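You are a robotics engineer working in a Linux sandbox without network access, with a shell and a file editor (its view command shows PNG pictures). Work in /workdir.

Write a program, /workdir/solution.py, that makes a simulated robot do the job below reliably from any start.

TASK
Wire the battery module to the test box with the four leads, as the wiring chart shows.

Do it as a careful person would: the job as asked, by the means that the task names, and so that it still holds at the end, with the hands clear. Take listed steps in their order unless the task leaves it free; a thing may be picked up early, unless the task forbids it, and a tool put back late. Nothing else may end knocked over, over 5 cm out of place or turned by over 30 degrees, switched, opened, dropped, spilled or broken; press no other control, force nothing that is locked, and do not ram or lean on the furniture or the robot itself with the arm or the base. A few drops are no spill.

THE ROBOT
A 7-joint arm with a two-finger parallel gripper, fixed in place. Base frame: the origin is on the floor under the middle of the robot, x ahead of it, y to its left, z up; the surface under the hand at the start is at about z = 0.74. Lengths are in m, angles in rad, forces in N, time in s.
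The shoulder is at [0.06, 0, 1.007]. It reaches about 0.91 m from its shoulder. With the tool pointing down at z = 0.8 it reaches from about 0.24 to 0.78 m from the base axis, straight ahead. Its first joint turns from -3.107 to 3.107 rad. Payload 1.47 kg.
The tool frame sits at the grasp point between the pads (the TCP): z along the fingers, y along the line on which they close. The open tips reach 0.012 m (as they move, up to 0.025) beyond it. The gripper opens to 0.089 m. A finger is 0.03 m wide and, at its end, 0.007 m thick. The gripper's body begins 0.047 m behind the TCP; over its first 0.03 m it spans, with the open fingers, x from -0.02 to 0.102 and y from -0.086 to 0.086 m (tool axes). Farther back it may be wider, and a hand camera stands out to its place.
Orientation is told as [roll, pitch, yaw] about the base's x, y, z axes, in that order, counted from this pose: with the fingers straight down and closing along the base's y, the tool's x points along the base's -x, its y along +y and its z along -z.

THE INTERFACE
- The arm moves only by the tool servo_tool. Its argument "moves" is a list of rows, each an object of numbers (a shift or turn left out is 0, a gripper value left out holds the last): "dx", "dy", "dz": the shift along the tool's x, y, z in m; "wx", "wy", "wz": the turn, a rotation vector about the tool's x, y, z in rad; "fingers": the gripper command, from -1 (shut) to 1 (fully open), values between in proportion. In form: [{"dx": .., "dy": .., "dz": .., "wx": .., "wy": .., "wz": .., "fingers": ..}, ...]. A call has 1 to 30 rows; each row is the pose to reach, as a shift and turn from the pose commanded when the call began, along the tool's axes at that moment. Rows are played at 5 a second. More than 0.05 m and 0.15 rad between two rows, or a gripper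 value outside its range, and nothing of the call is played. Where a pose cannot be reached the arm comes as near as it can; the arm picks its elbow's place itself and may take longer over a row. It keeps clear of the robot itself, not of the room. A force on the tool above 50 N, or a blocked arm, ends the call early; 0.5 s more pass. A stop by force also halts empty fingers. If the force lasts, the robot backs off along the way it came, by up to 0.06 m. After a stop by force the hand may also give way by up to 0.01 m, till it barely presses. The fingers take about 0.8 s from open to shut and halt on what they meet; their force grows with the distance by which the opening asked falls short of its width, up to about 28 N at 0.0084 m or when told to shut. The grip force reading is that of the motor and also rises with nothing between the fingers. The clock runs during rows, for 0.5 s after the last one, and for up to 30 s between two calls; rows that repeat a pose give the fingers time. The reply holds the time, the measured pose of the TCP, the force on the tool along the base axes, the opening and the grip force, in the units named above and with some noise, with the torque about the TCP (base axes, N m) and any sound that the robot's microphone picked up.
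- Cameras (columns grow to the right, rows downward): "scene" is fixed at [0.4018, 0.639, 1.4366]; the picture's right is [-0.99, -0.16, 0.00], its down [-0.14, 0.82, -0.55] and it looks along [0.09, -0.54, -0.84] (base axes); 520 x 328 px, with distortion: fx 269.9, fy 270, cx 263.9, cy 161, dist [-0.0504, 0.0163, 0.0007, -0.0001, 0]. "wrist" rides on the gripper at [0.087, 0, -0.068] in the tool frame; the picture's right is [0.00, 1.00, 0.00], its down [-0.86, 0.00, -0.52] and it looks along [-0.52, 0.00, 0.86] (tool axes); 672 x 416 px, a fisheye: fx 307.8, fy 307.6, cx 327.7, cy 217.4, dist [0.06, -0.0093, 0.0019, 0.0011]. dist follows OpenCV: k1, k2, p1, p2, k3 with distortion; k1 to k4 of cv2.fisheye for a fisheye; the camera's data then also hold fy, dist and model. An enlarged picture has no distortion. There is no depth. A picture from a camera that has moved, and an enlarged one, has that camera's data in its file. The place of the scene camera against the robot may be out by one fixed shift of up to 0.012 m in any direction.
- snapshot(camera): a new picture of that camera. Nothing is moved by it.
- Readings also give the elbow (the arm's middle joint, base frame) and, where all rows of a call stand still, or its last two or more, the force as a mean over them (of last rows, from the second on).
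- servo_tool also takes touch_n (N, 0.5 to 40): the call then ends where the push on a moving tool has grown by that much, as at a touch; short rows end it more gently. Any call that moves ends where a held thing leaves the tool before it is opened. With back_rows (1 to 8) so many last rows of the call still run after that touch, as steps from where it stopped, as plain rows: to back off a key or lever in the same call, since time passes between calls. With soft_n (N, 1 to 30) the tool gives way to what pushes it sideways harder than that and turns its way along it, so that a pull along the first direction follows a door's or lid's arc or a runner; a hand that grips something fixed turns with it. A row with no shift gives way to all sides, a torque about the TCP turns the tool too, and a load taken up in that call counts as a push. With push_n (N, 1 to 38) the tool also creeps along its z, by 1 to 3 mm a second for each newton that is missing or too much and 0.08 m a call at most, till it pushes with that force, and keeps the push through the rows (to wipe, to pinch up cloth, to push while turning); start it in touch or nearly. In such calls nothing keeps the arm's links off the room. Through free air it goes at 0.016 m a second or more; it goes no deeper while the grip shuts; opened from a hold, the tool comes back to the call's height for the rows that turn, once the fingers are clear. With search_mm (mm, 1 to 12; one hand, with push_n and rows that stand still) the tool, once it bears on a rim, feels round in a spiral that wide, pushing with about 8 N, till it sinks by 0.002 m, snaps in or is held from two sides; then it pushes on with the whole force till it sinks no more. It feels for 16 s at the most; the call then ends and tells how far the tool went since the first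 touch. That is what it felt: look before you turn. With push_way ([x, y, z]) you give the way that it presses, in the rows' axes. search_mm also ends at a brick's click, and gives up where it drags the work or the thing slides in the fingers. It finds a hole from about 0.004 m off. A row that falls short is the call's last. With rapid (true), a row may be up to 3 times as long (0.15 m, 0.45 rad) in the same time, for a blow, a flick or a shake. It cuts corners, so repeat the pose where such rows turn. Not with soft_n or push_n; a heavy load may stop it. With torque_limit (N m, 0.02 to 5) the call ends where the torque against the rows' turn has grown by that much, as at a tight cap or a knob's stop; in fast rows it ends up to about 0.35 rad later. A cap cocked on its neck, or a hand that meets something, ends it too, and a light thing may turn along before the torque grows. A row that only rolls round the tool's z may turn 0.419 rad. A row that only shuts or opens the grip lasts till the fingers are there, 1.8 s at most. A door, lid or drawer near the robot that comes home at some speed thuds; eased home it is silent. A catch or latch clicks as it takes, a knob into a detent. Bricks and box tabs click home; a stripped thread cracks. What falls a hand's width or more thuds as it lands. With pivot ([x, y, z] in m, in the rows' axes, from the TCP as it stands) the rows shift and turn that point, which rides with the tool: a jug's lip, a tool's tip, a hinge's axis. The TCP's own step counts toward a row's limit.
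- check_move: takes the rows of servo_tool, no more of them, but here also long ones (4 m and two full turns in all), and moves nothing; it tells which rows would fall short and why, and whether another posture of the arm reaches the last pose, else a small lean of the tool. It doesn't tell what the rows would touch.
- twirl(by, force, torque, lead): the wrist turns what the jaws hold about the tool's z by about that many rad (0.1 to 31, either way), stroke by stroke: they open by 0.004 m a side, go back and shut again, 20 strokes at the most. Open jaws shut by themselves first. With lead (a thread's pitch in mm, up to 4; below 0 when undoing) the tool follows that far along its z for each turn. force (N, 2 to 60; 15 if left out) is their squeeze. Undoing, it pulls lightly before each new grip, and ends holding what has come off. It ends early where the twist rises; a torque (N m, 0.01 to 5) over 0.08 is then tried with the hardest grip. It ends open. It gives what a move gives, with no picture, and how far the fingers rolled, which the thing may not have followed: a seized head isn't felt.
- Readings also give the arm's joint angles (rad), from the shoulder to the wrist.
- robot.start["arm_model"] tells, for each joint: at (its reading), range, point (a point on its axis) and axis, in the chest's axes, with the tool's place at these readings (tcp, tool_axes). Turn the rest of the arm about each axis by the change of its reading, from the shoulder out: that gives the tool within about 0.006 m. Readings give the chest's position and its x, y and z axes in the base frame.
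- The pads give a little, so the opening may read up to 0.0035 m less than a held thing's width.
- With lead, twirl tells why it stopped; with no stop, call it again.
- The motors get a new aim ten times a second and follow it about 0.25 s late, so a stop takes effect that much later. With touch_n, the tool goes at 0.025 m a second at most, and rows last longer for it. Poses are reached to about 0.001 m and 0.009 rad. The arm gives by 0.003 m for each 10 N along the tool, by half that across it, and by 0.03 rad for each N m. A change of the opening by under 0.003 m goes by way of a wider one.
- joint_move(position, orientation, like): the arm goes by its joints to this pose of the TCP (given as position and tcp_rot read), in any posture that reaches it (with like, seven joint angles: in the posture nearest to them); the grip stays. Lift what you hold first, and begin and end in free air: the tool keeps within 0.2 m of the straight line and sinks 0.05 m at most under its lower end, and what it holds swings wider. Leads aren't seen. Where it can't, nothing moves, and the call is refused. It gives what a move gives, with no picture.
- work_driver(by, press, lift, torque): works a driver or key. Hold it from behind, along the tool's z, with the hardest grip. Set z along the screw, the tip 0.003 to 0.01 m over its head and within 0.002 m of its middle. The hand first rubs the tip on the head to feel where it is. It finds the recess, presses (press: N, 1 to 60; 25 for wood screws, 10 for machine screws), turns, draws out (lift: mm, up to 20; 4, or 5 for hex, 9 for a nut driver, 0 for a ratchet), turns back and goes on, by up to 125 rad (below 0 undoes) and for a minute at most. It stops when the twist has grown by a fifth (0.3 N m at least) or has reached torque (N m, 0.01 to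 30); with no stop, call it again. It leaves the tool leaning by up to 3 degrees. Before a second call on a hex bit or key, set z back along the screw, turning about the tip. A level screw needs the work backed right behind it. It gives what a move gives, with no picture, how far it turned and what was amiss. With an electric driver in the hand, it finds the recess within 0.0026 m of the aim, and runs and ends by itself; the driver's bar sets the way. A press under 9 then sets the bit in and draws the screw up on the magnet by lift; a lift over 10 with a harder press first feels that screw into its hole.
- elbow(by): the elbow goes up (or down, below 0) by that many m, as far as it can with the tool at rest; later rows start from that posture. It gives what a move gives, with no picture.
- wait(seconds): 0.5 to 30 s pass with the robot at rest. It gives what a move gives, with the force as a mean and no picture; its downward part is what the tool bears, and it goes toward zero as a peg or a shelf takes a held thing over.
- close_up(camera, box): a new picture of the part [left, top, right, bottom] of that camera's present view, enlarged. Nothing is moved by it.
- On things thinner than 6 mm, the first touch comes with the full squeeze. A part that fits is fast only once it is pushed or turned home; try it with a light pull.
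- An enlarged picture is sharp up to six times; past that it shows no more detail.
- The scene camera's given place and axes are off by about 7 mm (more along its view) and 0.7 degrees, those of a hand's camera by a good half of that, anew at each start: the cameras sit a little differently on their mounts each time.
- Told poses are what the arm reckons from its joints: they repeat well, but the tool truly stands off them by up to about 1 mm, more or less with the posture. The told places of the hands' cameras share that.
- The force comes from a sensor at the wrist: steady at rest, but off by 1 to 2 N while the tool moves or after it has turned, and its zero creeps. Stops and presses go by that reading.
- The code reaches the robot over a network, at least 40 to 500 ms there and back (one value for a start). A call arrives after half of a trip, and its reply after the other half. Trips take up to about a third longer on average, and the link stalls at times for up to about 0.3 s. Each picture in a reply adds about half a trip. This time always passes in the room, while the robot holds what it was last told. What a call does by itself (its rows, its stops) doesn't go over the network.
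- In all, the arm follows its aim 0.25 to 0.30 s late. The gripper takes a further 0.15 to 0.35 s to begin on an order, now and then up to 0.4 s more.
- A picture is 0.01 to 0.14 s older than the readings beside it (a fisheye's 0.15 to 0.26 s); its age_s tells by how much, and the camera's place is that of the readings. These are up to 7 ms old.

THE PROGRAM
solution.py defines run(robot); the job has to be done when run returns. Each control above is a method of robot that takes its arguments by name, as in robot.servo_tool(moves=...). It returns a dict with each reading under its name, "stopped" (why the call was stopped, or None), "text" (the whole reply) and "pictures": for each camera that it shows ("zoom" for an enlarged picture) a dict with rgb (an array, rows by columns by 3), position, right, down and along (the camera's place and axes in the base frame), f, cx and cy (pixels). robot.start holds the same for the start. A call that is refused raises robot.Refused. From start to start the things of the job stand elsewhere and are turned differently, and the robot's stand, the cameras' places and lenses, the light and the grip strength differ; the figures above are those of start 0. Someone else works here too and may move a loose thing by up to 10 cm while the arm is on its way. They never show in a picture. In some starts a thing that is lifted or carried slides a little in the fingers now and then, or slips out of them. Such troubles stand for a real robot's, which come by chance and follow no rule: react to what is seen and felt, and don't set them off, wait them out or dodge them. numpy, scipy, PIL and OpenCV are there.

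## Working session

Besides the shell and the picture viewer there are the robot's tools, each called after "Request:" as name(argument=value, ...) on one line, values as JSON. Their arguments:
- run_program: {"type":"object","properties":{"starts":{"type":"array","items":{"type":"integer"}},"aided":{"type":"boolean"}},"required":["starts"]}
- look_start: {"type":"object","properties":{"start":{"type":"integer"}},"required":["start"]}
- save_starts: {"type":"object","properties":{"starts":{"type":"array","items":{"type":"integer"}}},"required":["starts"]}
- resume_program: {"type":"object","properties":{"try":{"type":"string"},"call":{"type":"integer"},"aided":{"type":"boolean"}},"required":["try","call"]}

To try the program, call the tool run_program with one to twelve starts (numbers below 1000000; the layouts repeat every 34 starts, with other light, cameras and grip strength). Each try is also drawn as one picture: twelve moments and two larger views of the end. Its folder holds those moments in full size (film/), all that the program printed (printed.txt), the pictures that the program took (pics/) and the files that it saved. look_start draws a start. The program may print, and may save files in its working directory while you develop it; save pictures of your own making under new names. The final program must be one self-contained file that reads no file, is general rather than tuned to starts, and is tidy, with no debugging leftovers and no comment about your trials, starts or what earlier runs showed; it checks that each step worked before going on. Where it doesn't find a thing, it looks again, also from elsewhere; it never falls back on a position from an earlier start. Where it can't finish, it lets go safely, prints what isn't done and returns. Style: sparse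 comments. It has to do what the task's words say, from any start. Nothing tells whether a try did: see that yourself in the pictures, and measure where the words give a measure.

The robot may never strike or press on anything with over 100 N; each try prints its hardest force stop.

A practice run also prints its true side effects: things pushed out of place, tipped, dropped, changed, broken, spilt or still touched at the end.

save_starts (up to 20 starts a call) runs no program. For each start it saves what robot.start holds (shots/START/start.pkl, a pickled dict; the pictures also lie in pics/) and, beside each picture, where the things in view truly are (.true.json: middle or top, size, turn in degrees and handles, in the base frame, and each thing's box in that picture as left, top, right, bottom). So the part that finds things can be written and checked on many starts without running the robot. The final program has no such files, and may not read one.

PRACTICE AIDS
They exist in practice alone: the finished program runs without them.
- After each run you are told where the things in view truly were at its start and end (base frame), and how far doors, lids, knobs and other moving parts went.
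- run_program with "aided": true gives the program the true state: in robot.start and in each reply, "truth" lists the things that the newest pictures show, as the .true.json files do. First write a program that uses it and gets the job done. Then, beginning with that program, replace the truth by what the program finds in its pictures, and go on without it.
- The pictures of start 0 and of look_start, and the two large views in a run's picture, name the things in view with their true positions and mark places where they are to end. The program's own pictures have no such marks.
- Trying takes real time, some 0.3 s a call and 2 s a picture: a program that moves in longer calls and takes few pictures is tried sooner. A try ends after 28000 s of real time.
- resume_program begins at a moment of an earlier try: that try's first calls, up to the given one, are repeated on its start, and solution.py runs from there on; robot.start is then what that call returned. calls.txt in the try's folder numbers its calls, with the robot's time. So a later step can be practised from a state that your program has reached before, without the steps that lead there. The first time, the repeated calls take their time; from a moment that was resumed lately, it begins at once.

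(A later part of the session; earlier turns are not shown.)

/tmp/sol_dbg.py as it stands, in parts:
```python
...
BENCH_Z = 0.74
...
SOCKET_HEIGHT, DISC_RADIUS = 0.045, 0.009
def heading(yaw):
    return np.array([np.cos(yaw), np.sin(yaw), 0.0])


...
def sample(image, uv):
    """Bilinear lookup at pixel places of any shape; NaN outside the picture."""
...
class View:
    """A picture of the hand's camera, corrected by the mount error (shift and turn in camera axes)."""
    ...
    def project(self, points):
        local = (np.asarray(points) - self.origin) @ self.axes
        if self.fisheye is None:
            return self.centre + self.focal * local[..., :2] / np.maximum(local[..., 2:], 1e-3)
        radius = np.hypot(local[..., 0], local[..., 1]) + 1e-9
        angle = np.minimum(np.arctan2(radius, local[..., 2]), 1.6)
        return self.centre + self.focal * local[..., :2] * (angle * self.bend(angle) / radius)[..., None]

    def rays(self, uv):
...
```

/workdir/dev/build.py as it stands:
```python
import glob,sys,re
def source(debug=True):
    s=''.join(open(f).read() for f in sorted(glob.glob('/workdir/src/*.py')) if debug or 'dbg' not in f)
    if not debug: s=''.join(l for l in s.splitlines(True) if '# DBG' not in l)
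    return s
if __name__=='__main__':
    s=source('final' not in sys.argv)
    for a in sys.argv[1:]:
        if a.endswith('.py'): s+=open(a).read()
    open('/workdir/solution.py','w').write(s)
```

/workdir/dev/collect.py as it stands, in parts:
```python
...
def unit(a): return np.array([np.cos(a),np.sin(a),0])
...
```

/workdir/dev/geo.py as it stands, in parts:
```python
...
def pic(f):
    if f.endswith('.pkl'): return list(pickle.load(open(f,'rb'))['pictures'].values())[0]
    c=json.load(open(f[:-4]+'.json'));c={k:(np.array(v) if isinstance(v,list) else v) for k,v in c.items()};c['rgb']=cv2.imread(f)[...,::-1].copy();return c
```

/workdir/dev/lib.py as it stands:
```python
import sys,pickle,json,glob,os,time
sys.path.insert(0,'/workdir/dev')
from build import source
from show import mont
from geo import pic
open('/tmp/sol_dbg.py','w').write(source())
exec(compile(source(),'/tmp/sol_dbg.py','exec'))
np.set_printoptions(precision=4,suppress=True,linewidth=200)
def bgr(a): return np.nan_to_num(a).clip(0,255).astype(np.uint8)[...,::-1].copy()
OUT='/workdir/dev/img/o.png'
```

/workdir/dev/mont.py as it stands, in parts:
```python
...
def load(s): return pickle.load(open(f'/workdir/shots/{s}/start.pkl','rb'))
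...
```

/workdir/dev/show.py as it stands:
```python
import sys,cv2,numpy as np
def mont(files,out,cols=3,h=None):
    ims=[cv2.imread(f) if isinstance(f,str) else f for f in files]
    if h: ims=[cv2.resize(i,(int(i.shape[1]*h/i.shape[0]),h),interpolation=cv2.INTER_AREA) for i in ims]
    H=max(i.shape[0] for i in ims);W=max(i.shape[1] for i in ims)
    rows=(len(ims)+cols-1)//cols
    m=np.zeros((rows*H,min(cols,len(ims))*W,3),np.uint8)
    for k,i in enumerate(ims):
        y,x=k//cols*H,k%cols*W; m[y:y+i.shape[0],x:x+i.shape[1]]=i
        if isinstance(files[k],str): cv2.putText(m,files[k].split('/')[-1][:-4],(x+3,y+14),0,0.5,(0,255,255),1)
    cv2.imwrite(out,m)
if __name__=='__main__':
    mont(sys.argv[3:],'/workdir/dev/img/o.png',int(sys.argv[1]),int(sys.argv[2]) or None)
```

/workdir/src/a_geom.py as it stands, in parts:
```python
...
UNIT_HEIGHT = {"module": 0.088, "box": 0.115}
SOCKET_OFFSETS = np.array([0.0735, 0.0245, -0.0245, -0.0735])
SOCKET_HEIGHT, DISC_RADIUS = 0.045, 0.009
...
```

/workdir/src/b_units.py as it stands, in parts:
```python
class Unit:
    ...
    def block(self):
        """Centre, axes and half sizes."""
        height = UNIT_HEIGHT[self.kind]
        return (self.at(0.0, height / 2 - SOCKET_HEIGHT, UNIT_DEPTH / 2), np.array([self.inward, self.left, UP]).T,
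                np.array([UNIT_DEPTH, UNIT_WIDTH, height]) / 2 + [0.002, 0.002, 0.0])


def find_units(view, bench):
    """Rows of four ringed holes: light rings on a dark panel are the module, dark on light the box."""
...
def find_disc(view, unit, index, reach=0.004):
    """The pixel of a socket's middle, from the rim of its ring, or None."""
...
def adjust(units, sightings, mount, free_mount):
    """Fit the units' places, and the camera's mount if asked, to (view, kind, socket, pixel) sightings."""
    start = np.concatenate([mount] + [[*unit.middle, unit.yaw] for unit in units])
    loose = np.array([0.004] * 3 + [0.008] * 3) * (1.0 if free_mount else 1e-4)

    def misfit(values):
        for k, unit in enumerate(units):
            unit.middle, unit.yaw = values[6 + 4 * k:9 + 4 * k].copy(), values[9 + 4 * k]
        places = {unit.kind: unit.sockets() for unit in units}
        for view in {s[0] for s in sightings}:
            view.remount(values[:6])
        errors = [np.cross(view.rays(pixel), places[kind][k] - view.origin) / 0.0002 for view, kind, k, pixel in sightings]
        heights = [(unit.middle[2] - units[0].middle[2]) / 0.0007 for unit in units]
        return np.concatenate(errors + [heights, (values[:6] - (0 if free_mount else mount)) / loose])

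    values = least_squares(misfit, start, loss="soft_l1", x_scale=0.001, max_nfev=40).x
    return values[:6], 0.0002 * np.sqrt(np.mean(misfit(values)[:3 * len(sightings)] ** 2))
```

```bash
cd /workdir; python3 - <<'E'
exec(open('/workdir/dev/lib.py').read())
for n in ('mod0','mod1','mod2','box0','box1','box2'):
    a=pic(f'/workdir/runs/009_start22/{n}.pkl');b=pic(f'/workdir/runs/009_start22/{n}z.pkl');p=pickle.load(open(f'/workdir/runs/009_start22/{n}_pose.pkl','rb'))
    print(n,(a['position']-b['position'])*1000,(a['along']-b['along'])*1000,p[2])
# start 7: calibrate roughly from the two panel zooms
U=find_units(View(pic('/workdir/runs/007_start7/s2.pkl')),0.74);S=[]
for f in ('004_start7/modz','004_start7/boxz','004_start7/topz','004_start7/box','004_start7/mod','007_start7/s2','007_start7/s1','007_start7/s3'):
    v=View(pic(f'/workdir/runs/{f}.pkl'))
    for kind,w in find_units(v,0.74).items():
        if w.score[0]<0.2: continue
        S+=[(v,kind,i,p) for i in range(4) if (p:=find_disc(v,w,i)) is not None]
m,e=adjust(list(U.values()),S,np.zeros(6),True);print(len(S),m*1000,e,[(u.block()[0]) for u in U.values()])
pickle.dump(m,open('/workdir/dev/m7.pkl','wb'))
ims=[]
for f,c,yaw in (('005_start7/above',[0.661,-0.441],-14),('004_start7/plz',[0.570,-0.353],8),('004_start7/plz',[0.589,-0.335],-10)):
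  for z in (0.7465,0.7525):
    v=View(pic(f'/workdir/runs/{f}.pkl'),m)
    a,b=np.meshgrid(np.arange(-0.015,0.015,0.0001),np.arange(-0.05,0.035,0.0001))
    y=np.radians(yaw);P=np.array(c+[z])+b[...,None]*heading(y)+a[...,None]*heading(y+np.pi/2)
    im=bgr(sample(v.rgb,v.project(P))*1.5)
    for g in range(0,850,50): cv2.line(im,(0,g),(300 if g%100==0 else 30,g),(0,0,255) if g==500 else (0,200,200),1)
    for g in (85,215): cv2.line(im,(g,0),(g,850),(0,200,200),1)
    ims.append(im)
mont(ims,OUT,6)
E
```

```text
mod0 [0.1 0.3 0.3] [-0.5 -0.2 -0.4] [2.046, -0.942, -1.698, 1.738, -0.96, 1.374, -2.855]
mod1 [-0.1 -0.1  0.1] [ 0.1 -0.3  0. ] [1.51, -0.934, -1.546, 2.342, -1.391, 0.73, -2.489]
mod2 [ 0.  -0.1  0. ] [-0.7 -0.3 -0.4] [1.993, -0.801, -1.705, 1.916, -0.99, 1.169, -2.053]
box0 [ 0.2 -0.2  0.3] [-0.3  0.4 -0.2] [-0.447, 0.436, -0.047, 1.651, 0.024, 1.059, 2.941]
box1 [-0.2 -0.5 -0.2] [ 0.  -0.6  0.2] [-0.599, 0.12, 0.093, 2.313, 0.546, 0.264, 2.335]
box2 [0.  0.  0.1] [-0.5  0.4 -0.2] [-0.597, 0.387, 0.031, 1.745, 0.14, 0.929, 2.089]
32 [ 50.4615  24.1683   8.8451   5.5021  19.3344 -20.0978] 0.0004673372821559612 [array([0.5955, 0.1676, 0.7904]), array([ 0.5916, -0.1011,  0.8034])]
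```

View /workdir/dev/img/o.png

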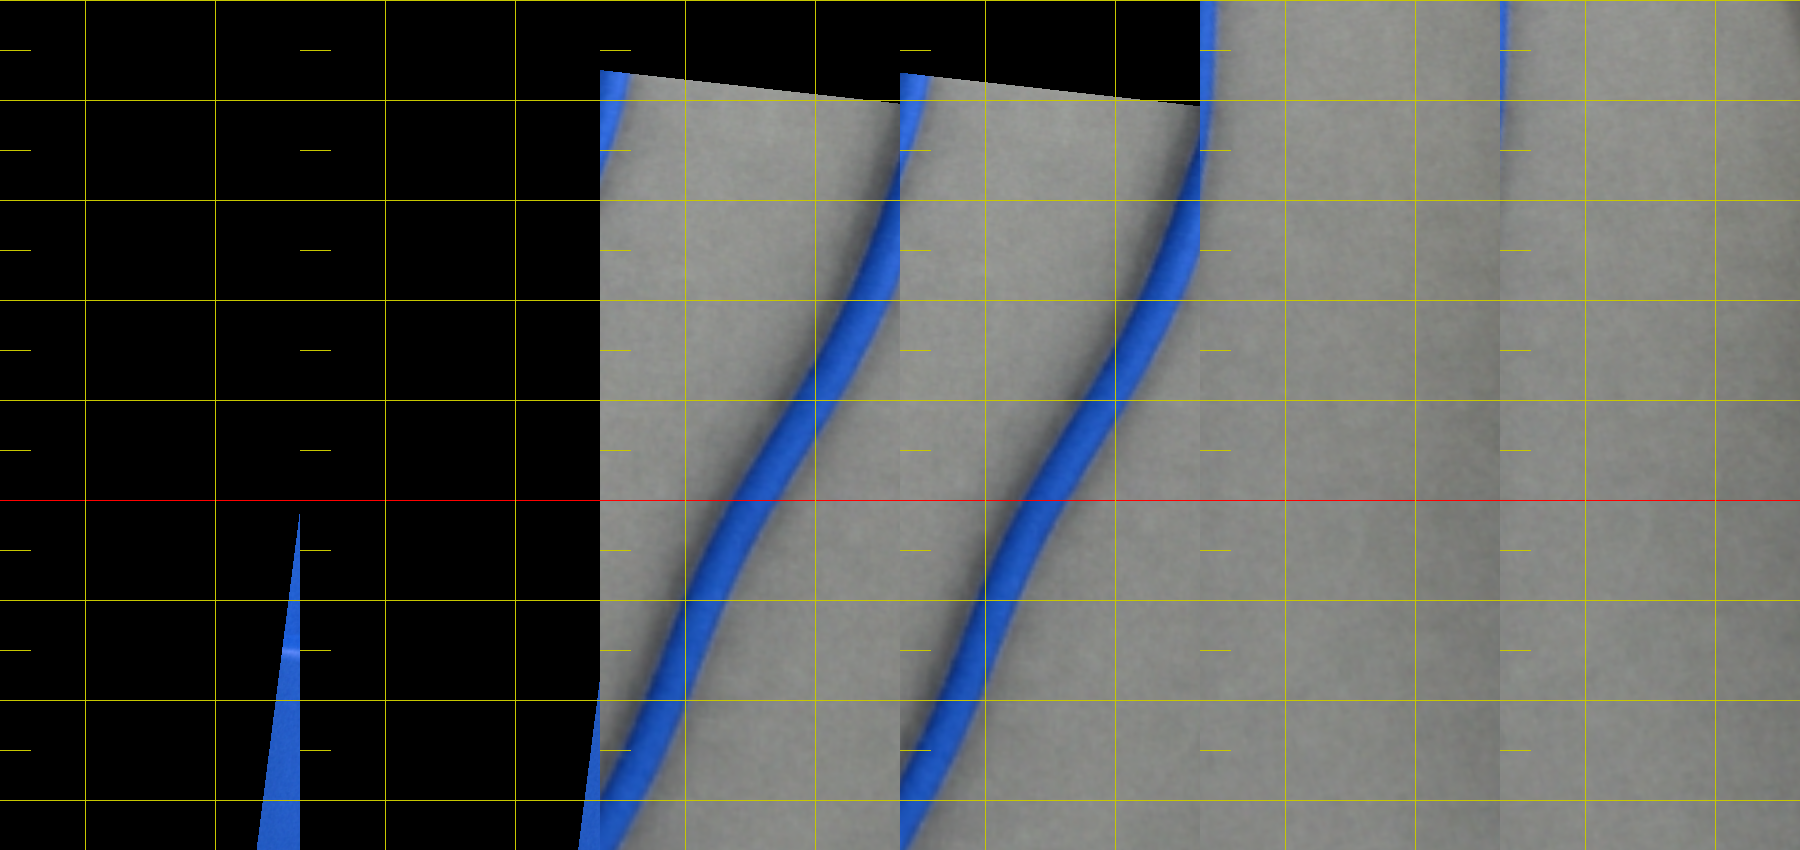

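```bash
cd /workdir; python3 - <<'E'
s=open('src/b_units.py').read()
i=s.index("        errors = [np.cross")
s=s[:i]+'''        errors = [np.cross(view.rays(pixel), places[kind][k] - view.origin) / 0.0008 for view, kind, k, pixel in sightings]
        heights = [np.arcsinh((unit.middle[2] - BENCH_Z - SOCKET_HEIGHT) / 0.001) for unit in units]
        return np.concatenate(errors + [heights, (values[:6] - (0 if free_mount else mount)) / loose])

    values = least_squares(misfit, start, x_scale=0.001, max_nfev=40).x
    return values[:6], 0.0008 * np.sqrt(np.mean(misfit(values)[:3 * len(sightings)] ** 2))
'''
s=s.replace("[0.004] * 3 + [0.008] * 3","[0.003, 0.003, 0.007] + [0.006] * 3")
open('src/b_units.py','w').write(s)
E
python3 - <<'E'
exec(open('/workdir/dev/lib.py').read())
U=find_units(View(pic('/workdir/runs/007_start7/s2.pkl')),0.74);S=[]
for f in ('004_start7/modz','004_start7/boxz','004_start7/topz','004_start7/box','004_start7/mod','007_start7/s2','007_start7/s1','007_start7/s3'):
    v=View(pic(f'/workdir/runs/{f}.pkl'))
    for kind,w in find_units(v,0.74).items():
        if w.score[0]<0.2: continue
        S+=[(v,kind,i,p) for i in range(4) if (p:=find_disc(v,w,i)) is not None]
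m,e=adjust(list(U.values()),S,np.zeros(6),True);print(len(S),m*1000,e,[(u.block()[0]) for u in U.values()])
pickle.dump(m,open('/workdir/dev/m7.pkl','wb'))
ims=[]
for f,c,yaw in (('005_start7/above',[0.661,-0.441],-14),('004_start7/plz',[0.570,-0.353],8),('004_start7/plz',[0.589,-0.335],-10)):
  for z in (0.7465,0.7525):
    v=View(pic(f'/workdir/runs/{f}.pkl'),m)
    a,b=np.meshgrid(np.arange(-0.015,0.015,0.0001),np.arange(-0.05,0.035,0.0001))
    y=np.radians(yaw);P=np.array(c+[z])+b[...,None]*heading(y)+a[...,None]*heading(y+np.pi/2)
    im=bgr(sample(v.rgb,v.project(P))*1.5)
    for g in range(0,850,50): cv2.line(im,(0,g),(300 if g%100==0 else 30,g),(0,0,255) if g==500 else (0,200,200),1)
    for g in (85,215): cv2.line(im,(g,0),(g,850),(0,200,200),1)
    ims.append(im)
mont(ims,OUT,6)
E
```

```text
32 [ 3.313   4.7008  3.4465 -8.7483  6.6524 -4.7541] 0.0006413504801068581 [array([0.5849, 0.1136, 0.784 ]), array([ 0.5753, -0.1536,  0.7965])]
```

View /workdir/dev/img/o.png

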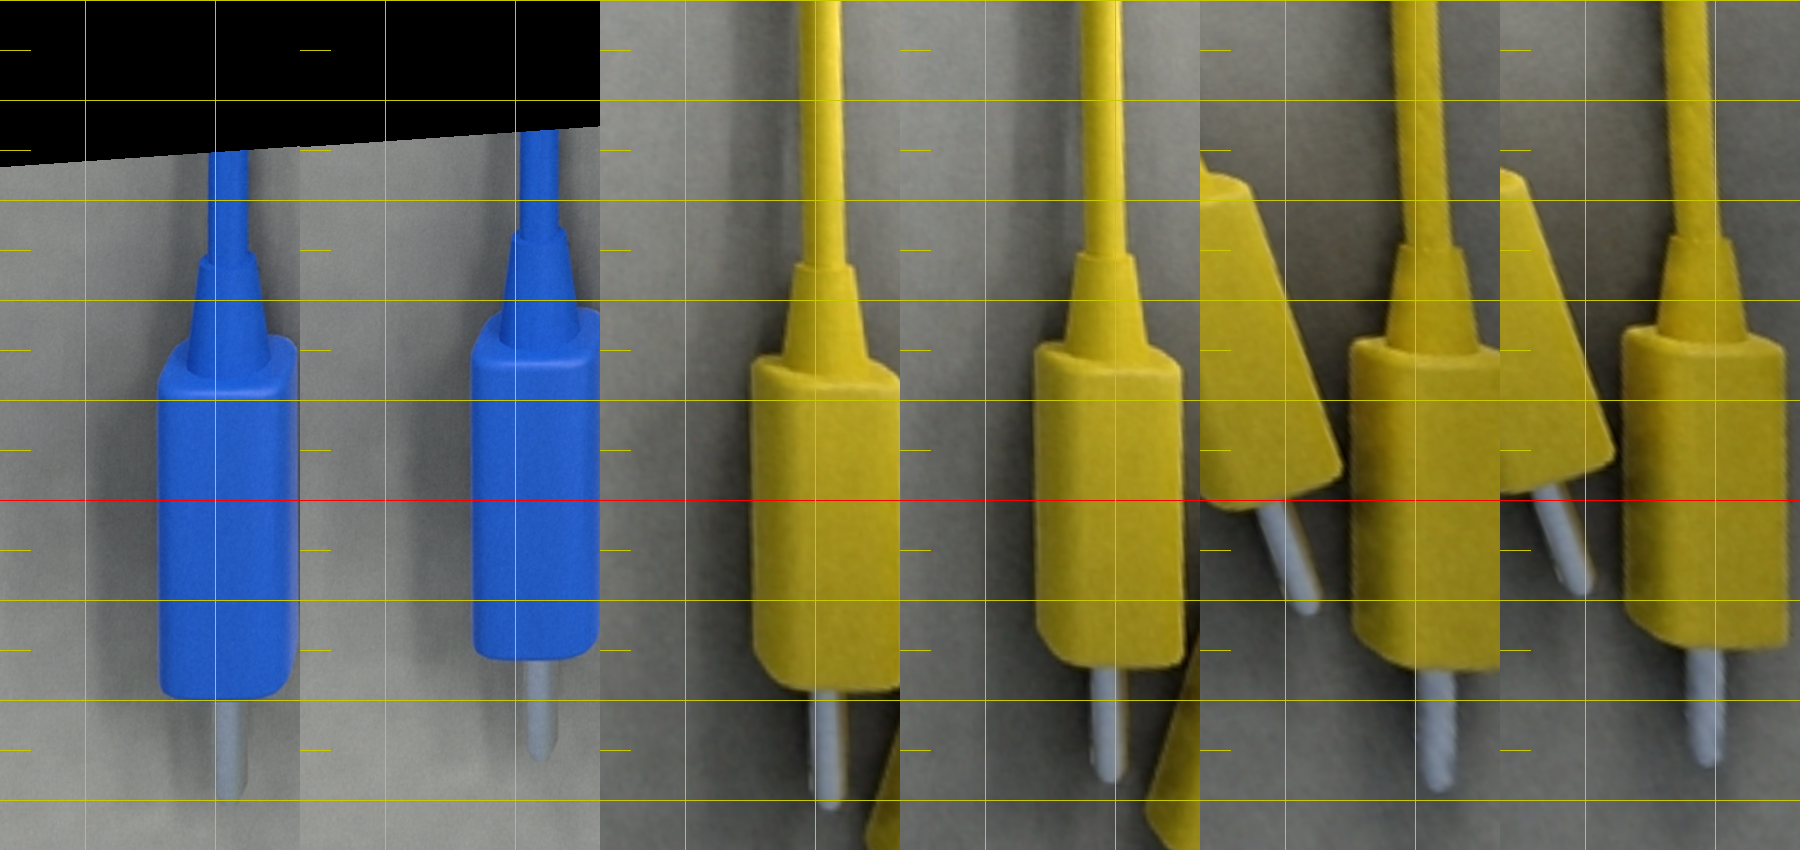

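```bash
cd /workdir; cat > dev/fing.py <<'E'
exec(open('/workdir/dev/lib.py').read())
CP=np.array([0.0866,0,-0.0687]);al=np.array([-0.5176,0,0.8556]);CA=np.array([[0,1,0],np.cross(al,[0,1,0]),al]).T
def toolview(p,m):
    p=dict(p);p['position']=CP;p['right'],p['down'],p['along']=CA.T;return View(p,m)
if __name__=='__main__':
    cal=pickle.load(open('/workdir/dev/cal9.pkl','rb'));ims=[]
    for s in (21,1,24):
        v=toolview(pickle.load(open(f'/workdir/shots/{s}/start.pkl','rb'))['pictures']['wrist'],cal[s][0])
        im=cv2.resize(bgr(255*(v.rgb[240:400,100:250]/255)**0.6),None,fx=4,fy=4,interpolation=cv2.INTER_CUBIC)
        w=0.0889/2;zt=0.012
        for a,b in (((0.015,w,zt),(0.015,w+0.007,zt)),((0.015,w+0.007,zt),(0.015,w+0.007,zt-0.03)),((0.015,w,zt),(-0.015,w,zt)),((-0.015,w,zt),(-0.015,w,zt-0.04)),((0.012,w+0.014,zt-0.01),(0.012,w+0.014,zt-0.035))):
            P=np.linspace(a,b,8)*[1,-1,1]
            for u in (v.project(P)-[100,240]+0.5)*4-0.5: cv2.circle(im,tuple(int(round(x)) for x in u),1,(0,0,255),-1)
        ims.append(im)
    mont(ims,OUT,3)
E
python3 dev/fing.py
```

```text
(no output)
```

View /workdir/dev/img/o.png

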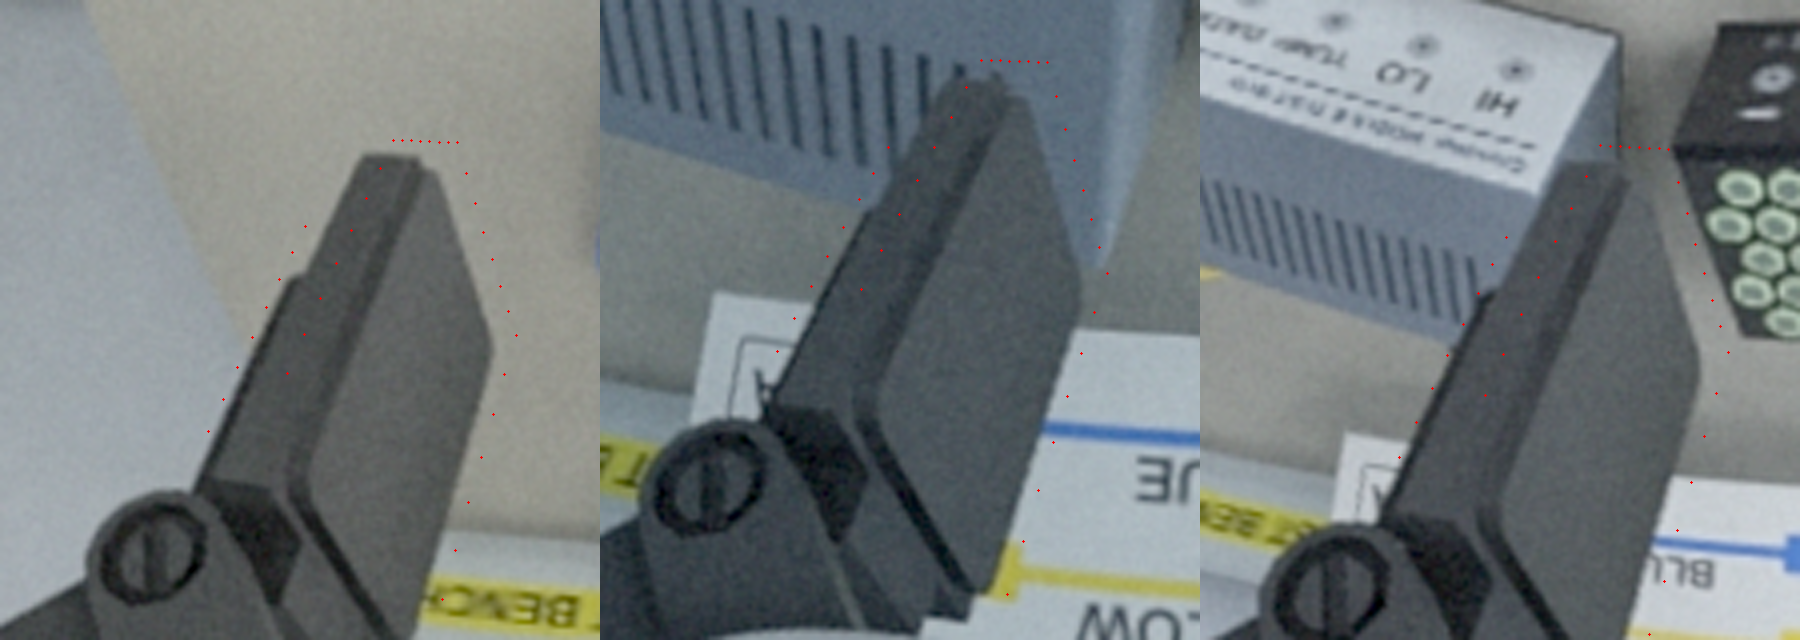

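```bash
cd /workdir; cat > dev/cal.py <<'E'
exec(open('/workdir/dev/lib.py').read())
res={}
for s in (21,1,22,24):
    D=f'/workdir/runs/009_start{s}/'
    U=find_units(View(pic(D+'s2.pkl')),0.74)
    S=[]
    for kind,u in U.items():
        for k in range(3):
            v=View(pic(D+f'{kind[:3]}{k}z.pkl'))
            w=find_units(View(pic(D+f'{kind[:3]}{k}.pkl')),0.74).get(kind,u)
            S+=[(v,kind,i,p) for i in range(4) if (p:=find_disc(v,w,i)) is not None]
    for sp in (0.047,0.049,0.048):
        SOCKET_OFFSETS[:]=np.array([1.5,.5,-.5,-1.5])*sp
        m,e=adjust(list(U.values()),S,np.zeros(6),True)
        print(s,sp,m*1000,round(e*1000,3),[(u.block()[0]) for k,u in U.items()])
    res[s]=(m,{k:(u.middle,u.yaw) for k,u in U.items()})
pickle.dump(res,open('/workdir/dev/cal9.pkl','wb'))
E
sed -i 's/\[0.0735, 0.0245, -0.0245, -0.0735\]/[0.072, 0.024, -0.024, -0.072]/' src/a_geom.py; python3 dev/cal.py; python3 dev/fing.py
```

```text
21 0.047 [ 1.1804 -2.552  -3.1244  1.4133  1.8759  0.346 ] 0.135 [array([0.7119, 0.1441, 0.7847]), array([ 0.6789, -0.1438,  0.7982])]
21 0.049 [  1.1694  -2.6776 -11.5572   1.644    1.9016   0.4392] 0.111 [array([0.7122, 0.1444, 0.7839]), array([ 0.6791, -0.1437,  0.7974])]
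21 0.048 [ 1.1749 -2.6499 -7.3142  1.5548  1.8906  0.3908] 0.103 [array([0.7121, 0.1442, 0.7843]), array([ 0.679 , -0.1438,  0.7977])]
1 0.047 [ 0.4492  3.7456  1.6158 -3.2362 -0.3448 -0.9597] 0.196 [array([0.5507, 0.0492, 0.7845]), array([ 0.5917, -0.2231,  0.798 ])]
1 0.049 [ 0.3606  3.7439 -6.8962 -3.5567 -0.3789 -0.8742] 0.083 [array([0.5513, 0.0492, 0.7838]), array([ 0.5922, -0.2235,  0.7977])]
1 0.048 [ 0.4061  3.7355 -2.6299 -3.3881 -0.3623 -0.9157] 0.134 [array([0.551 , 0.0492, 0.7841]), array([ 0.592 , -0.2233,  0.7978])]
22 0.047 [-1.2129  0.0007  4.8847  1.4475 -0.3146  0.733 ] 0.371 [array([ 0.7042, -0.0035,  0.7862]), array([ 0.6658, -0.2931,  0.7978])]
22 0.049 [-1.2715 -0.2971 -3.0053  1.8582 -0.2102  1.2511] 0.368 [array([ 0.7046, -0.0034,  0.7849]), array([ 0.666 , -0.2929,  0.7967])]
22 0.048 [-1.2451 -0.137   0.9299  1.636  -0.2442  1.0139] 0.365 [array([ 0.7044, -0.0034,  0.7856]), array([ 0.6659, -0.293 ,  0.7973])]
24 0.047 [-2.196  -2.6964  3.6858  2.347  -2.2499 -1.628 ] 0.121 [array([0.6997, 0.1153, 0.7849]), array([ 0.6846, -0.1734,  0.7983])]
24 0.049 [-2.2728 -2.8061 -4.477   2.8597 -2.2866 -1.8222] 0.075 [array([0.6996, 0.1151, 0.7841]), array([ 0.6846, -0.1734,  0.7975])]
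24 0.048 [-2.2343 -2.802  -0.3595  2.6275 -2.2683 -1.7214] 0.081 [array([0.6997, 0.1152, 0.7844]), array([ 0.6846, -0.1734,  0.7978])]
```

View /workdir/dev/img/o.png

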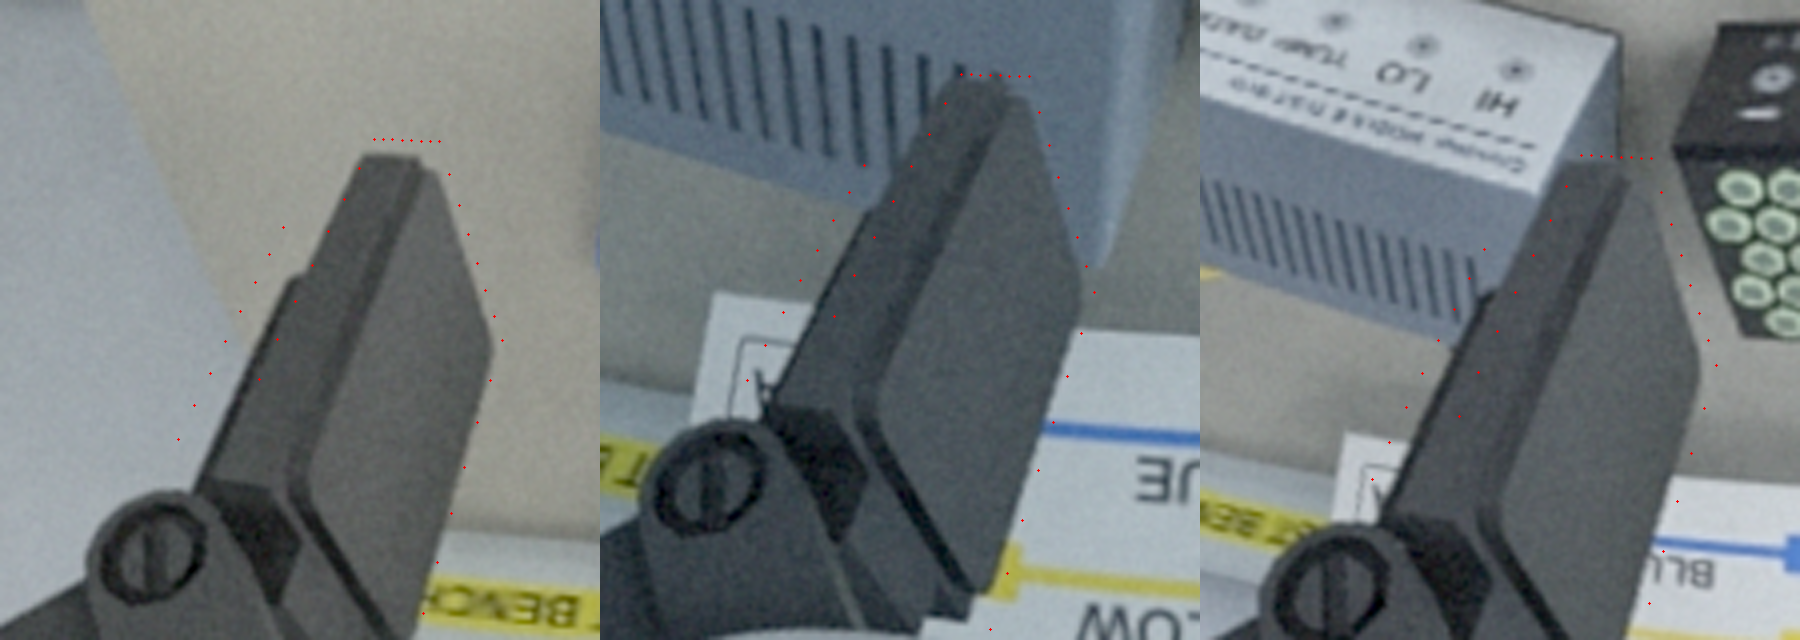

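```bash
cd /workdir && ls -R src dev | head -80 && cat src/a_geom.py && cat src/b_units.py
```

```text
dev:
base.py
build.py
cal.py
cal9.pkl
collect.py
fing.py
geo.py
head.py
img
kin.py
lib.py
m7.pkl
mont.py
show.py

dev/img:
m0.png
m12.png
m18.png
m24.png
m30.png
m6.png
o.png

src:
a_geom.py
b_units.py
"""Wire the battery module to the test box with the four leads, as the chart shows."""
import itertools

import cv2
import numpy as np
from scipy import ndimage
from scipy.optimize import least_squares
from scipy.spatial.transform import Rotation

UP = np.array([0.0, 0.0, 1.0])
BENCH_Z = 0.74

# Both units have the same footprint and socket row; offsets run left to right as the robot sees them.
UNIT_WIDTH, UNIT_DEPTH = 0.22, 0.13
UNIT_HEIGHT = {"module": 0.088, "box": 0.115}
SOCKET_OFFSETS = np.array([0.072, 0.024, -0.024, -0.072])
SOCKET_HEIGHT, DISC_RADIUS = 0.045, 0.009


def heading(yaw):
    return np.array([np.cos(yaw), np.sin(yaw), 0.0])


def wrap(angle):
    return (angle + np.pi) % (2 * np.pi) - np.pi


def turn(vector):
    return Rotation.from_rotvec(vector).as_matrix()


def tool_axes(yaw, lean=0.0, roll=0.0):
    """Fingers down, camera looking along yaw; a positive lean swings the fingertips that way."""
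    return Rotation.from_euler("xyz", [roll, -lean, yaw]).as_matrix() @ np.diag([-1.0, 1.0, -1.0])


def sample(image, uv):
    """Bilinear lookup at pixel places of any shape; NaN outside the picture."""
    flat = np.asarray(uv, np.float32).reshape(-1, 2)
    count = len(flat)
    flat = np.vstack([flat, np.zeros((-count % 1024, 2), np.float32)]).reshape(-1, 1024, 2)
    out = cv2.remap(image, flat, None, cv2.INTER_LINEAR, borderMode=cv2.BORDER_CONSTANT, borderValue=(np.nan,) * 4)
    return out.reshape(-1, *image.shape[2:])[:count].reshape(*np.shape(uv)[:-1], *image.shape[2:])


class View:
    """A picture of the hand's camera, corrected by the mount error (shift and turn in camera axes)."""

    def __init__(self, picture, mount=np.zeros(6)):
        self.rgb = picture["rgb"].astype(np.float32)
        self.log = np.log(self.rgb.mean(2) + 6.0)
        self.size = np.array(self.rgb.shape[1::-1])
        self.focal = np.array([picture["f"], picture.get("fy", picture["f"])])
        self.centre = np.array([picture["cx"], picture["cy"]])
        self.fisheye = picture["dist"] if picture.get("model") == "fisheye" else None
        self.told_origin = np.array(picture["position"], float)
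        self.told_axes = Rotation.from_matrix(np.array([picture[k] for k in ("right", "down", "along")]).T).as_matrix()
        self.remount(mount)

    def remount(self, mount):
        self.origin = self.told_origin + self.told_axes @ mount[:3]
        self.axes = self.told_axes @ turn(mount[3:])

    def bend(self, angle):
        return np.polyval([*self.fisheye[::-1], 1.0], angle ** 2)

    def project(self, points):
        local = (np.asarray(points) - self.origin) @ self.axes
        if self.fisheye is None:
            return self.centre + self.focal * local[..., :2] / np.maximum(local[..., 2:], 1e-3)
        radius = np.hypot(local[..., 0], local[..., 1]) + 1e-9
        angle = np.minimum(np.arctan2(radius, local[..., 2]), 1.6)
        return self.centre + self.focal * local[..., :2] * (angle * self.bend(angle) / radius)[..., None]

    def rays(self, uv):
        flat = (np.asarray(uv, float) - self.centre) / self.focal
        radius = np.linalg.norm(flat, axis=-1, keepdims=True) + 1e-9
        angle = np.arctan(radius)
        if self.fisheye is not None:
            for _ in range(10):
                angle = radius / self.bend(angle)
        return np.concatenate([flat / radius * np.sin(angle), np.cos(angle)], -1) @ self.axes.T

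    def meet(self, uv, point, normal):
        """Where the rays through these pixels meet a plane."""
        rays = self.rays(uv)
        return self.origin + rays * (((point - self.origin) @ normal) / (rays @ normal))[..., None]


class Unit:
    """The module or the test box, placed by the middle of its socket row and the way into its panel."""

    def __init__(self, kind, middle, yaw):
        self.kind, self.middle, self.yaw = kind, np.array(middle, float), float(yaw)
        self.face = None

    @property
    def inward(self):
        return heading(self.yaw)

    @property
    def left(self):
        return heading(self.yaw + np.pi / 2)

    def at(self, left, up=0.0, inward=0.0):
        left, up, inward = (np.asarray(v, float)[..., None] for v in (left, up, inward))
        return self.middle + left * self.left + up * UP + inward * self.inward

    def sockets(self):
        return self.at(SOCKET_OFFSETS)

    def block(self):
        """Centre, axes and half sizes."""
        height = UNIT_HEIGHT[self.kind]
        return (self.at(0.0, height / 2 - SOCKET_HEIGHT, UNIT_DEPTH / 2), np.array([self.inward, self.left, UP]).T,
                np.array([UNIT_DEPTH, UNIT_WIDTH, height]) / 2 + [0.002, 0.002, 0.0])


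def find_units(view, bench):
    """Rows of four ringed holes: light rings on a dark panel are the module, dark on light the box."""
    spot = cv2.GaussianBlur(view.log, (0, 0), 2.2) - cv2.GaussianBlur(view.log, (0, 0), 0.9)
    rows, cols = np.nonzero((spot == ndimage.maximum_filter(spot, 3)) & (spot > 0.01))
    near = np.stack(np.meshgrid([-1, 0, 1], [-1, 0, 1]), -1).reshape(-1, 2) + np.c_[cols, rows][:, None]
    weight = np.nan_to_num(np.maximum(sample(spot, near) - 0.5 * spot[rows, cols][:, None], 0)) + 1e-9
    uv = (near * weight[..., None]).sum(1) / weight.sum(1)[:, None]
    holes = view.meet(uv, (bench + SOCKET_HEIGHT) * UP, UP)
    keep = (holes[:, 0] > 0.25) & (holes[:, 0] < 0.9) & (np.abs(holes[:, 1]) < 0.65)
    holes = holes[keep][np.argsort(-spot[rows, cols][keep])[:1200]]
    span = holes[:, None] - holes[None]
    length = np.linalg.norm(span, axis=-1)
    first, last = np.nonzero((np.abs(length - np.ptp(SOCKET_OFFSETS)) < 0.009) & (span[..., 1] > 0.4 * length))
    if not len(first):
        return {}
    left = span[first, last] / length[first, last][:, None]
    centres = holes[first][:, None] - span[first, last][:, None] * np.linspace(0, 1, 4)[:, None]
    angle = np.arange(8) * np.pi / 4
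    ring = (left[:, None] * np.cos(angle)[:, None] + UP * np.sin(angle)[:, None])[:, None]
    hole = sample(view.log, view.project(centres))
    disc, outside = (sample(view.log, view.project(centres[:, :, None] + r * ring)) for r in (0.0058, 0.0122))
    disc, outside = np.sort(disc), np.sort(outside)
    depth = disc[..., 1] - hole
    contrast = {"module": (disc[..., 1] - outside[..., -2]) / 3, "box": outside[..., 1] - disc[..., -2]}
    found = {}
    for kind, step in contrast.items():
        marks = np.nan_to_num(np.minimum(step, depth), nan=-1.0)
        score = (marks.min(1) + marks.mean(1)) / 2
        best = np.argmax(score)
        if marks[best].min() > 0.02 and score[best] > 0.04:
            found[kind] = Unit(kind, centres[best].mean(0), np.arctan2(-left[best, 0], left[best, 1]))
            found[kind].score = score[best], np.sort(score[np.linalg.norm(centres.mean(1) - centres[best].mean(0), axis=1) > 0.01])[-1]  # DBG
    return found


def find_disc(view, unit, index, reach=0.004):
    """The pixel of a socket's middle, from the rim of its ring, or None."""
    sign = 1.0 if unit.kind == "box" else -1.0
    angle = np.linspace(0, 2 * np.pi, 72, endpoint=False)
    way = np.c_[np.cos(angle), np.sin(angle)]
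    radii = DISC_RADIUS + np.arange(-0.002, 0.00201, 0.0001)
    grey = cv2.GaussianBlur(view.rgb.mean(2), (0, 0), 0.8)

    def look(image, places):
        return sample(image, view.project(unit.at(places[..., 0], places[..., 1])))

    steps = np.arange(-reach, reach + 1e-6, 0.0007)
    tries = np.stack(np.meshgrid(steps, steps), -1).reshape(-1, 1, 2) + [SOCKET_OFFSETS[index], 0.0]
    inner, outer = (look(view.log, tries + way[::3] * (DISC_RADIUS + d)) for d in (-0.001, 0.001))
    centre = tries[np.argmax(np.nan_to_num(np.clip(sign * (outer - inner), -0.2, 0.2)).mean(1)), 0]
    for _ in range(2):
        slope = np.nan_to_num(sign * np.diff(look(grey, centre + way[:, None] * radii[:, None]), axis=1))
        peak = ndimage.uniform_filter1d(slope, 3, axis=1).max(1, keepdims=True)
        weight = np.maximum(slope - 0.5 * peak, 0) + 1e-9
        rim = (weight * (radii[1:] + radii[:-1]) / 2).sum(1) / weight.sum(1)
        basis = np.c_[way, np.ones(len(way))]
        good = peak[:, 0] > 0.4 * np.percentile(peak, 75)
        for limit in (0.0008, 0.0004, 0.0003):
            if good.sum() < 40:
                return None
            fit = np.linalg.lstsq(basis[good], rim[good], rcond=None)[0]
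            good = np.abs(basis @ fit - rim) < limit
        centre = centre + fit[:2]
    if good.sum() < 45 or abs(fit[2] - DISC_RADIUS) > 0.0008:
        return None
    return view.project(unit.at(*centre))


def adjust(units, sightings, mount, free_mount):
    """Fit the units' places, and the camera's mount if asked, to (view, kind, socket, pixel) sightings."""
    start = np.concatenate([mount] + [[*unit.middle, unit.yaw] for unit in units])
    loose = np.array([0.003, 0.003, 0.007] + [0.006] * 3) * (1.0 if free_mount else 1e-4)

    def misfit(values):
        for k, unit in enumerate(units):
            unit.middle, unit.yaw = values[6 + 4 * k:9 + 4 * k].copy(), values[9 + 4 * k]
        places = {unit.kind: unit.sockets() for unit in units}
        for view in {s[0] for s in sightings}:
            view.remount(values[:6])
        errors = [np.cross(view.rays(pixel), places[kind][k] - view.origin) / 0.0008 for view, kind, k, pixel in sightings]
        heights = [np.arcsinh((unit.middle[2] - BENCH_Z - SOCKET_HEIGHT) / 0.001) for unit in units]
        return np.concatenate(errors + [heights, (values[:6] - (0 if free_mount else mount)) / loose])

    values = least_squares(misfit, start, x_scale=0.001, max_nfev=40).x
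    return values[:6], 0.0008 * np.sqrt(np.mean(misfit(values)[:3 * len(sightings)] ** 2))
```

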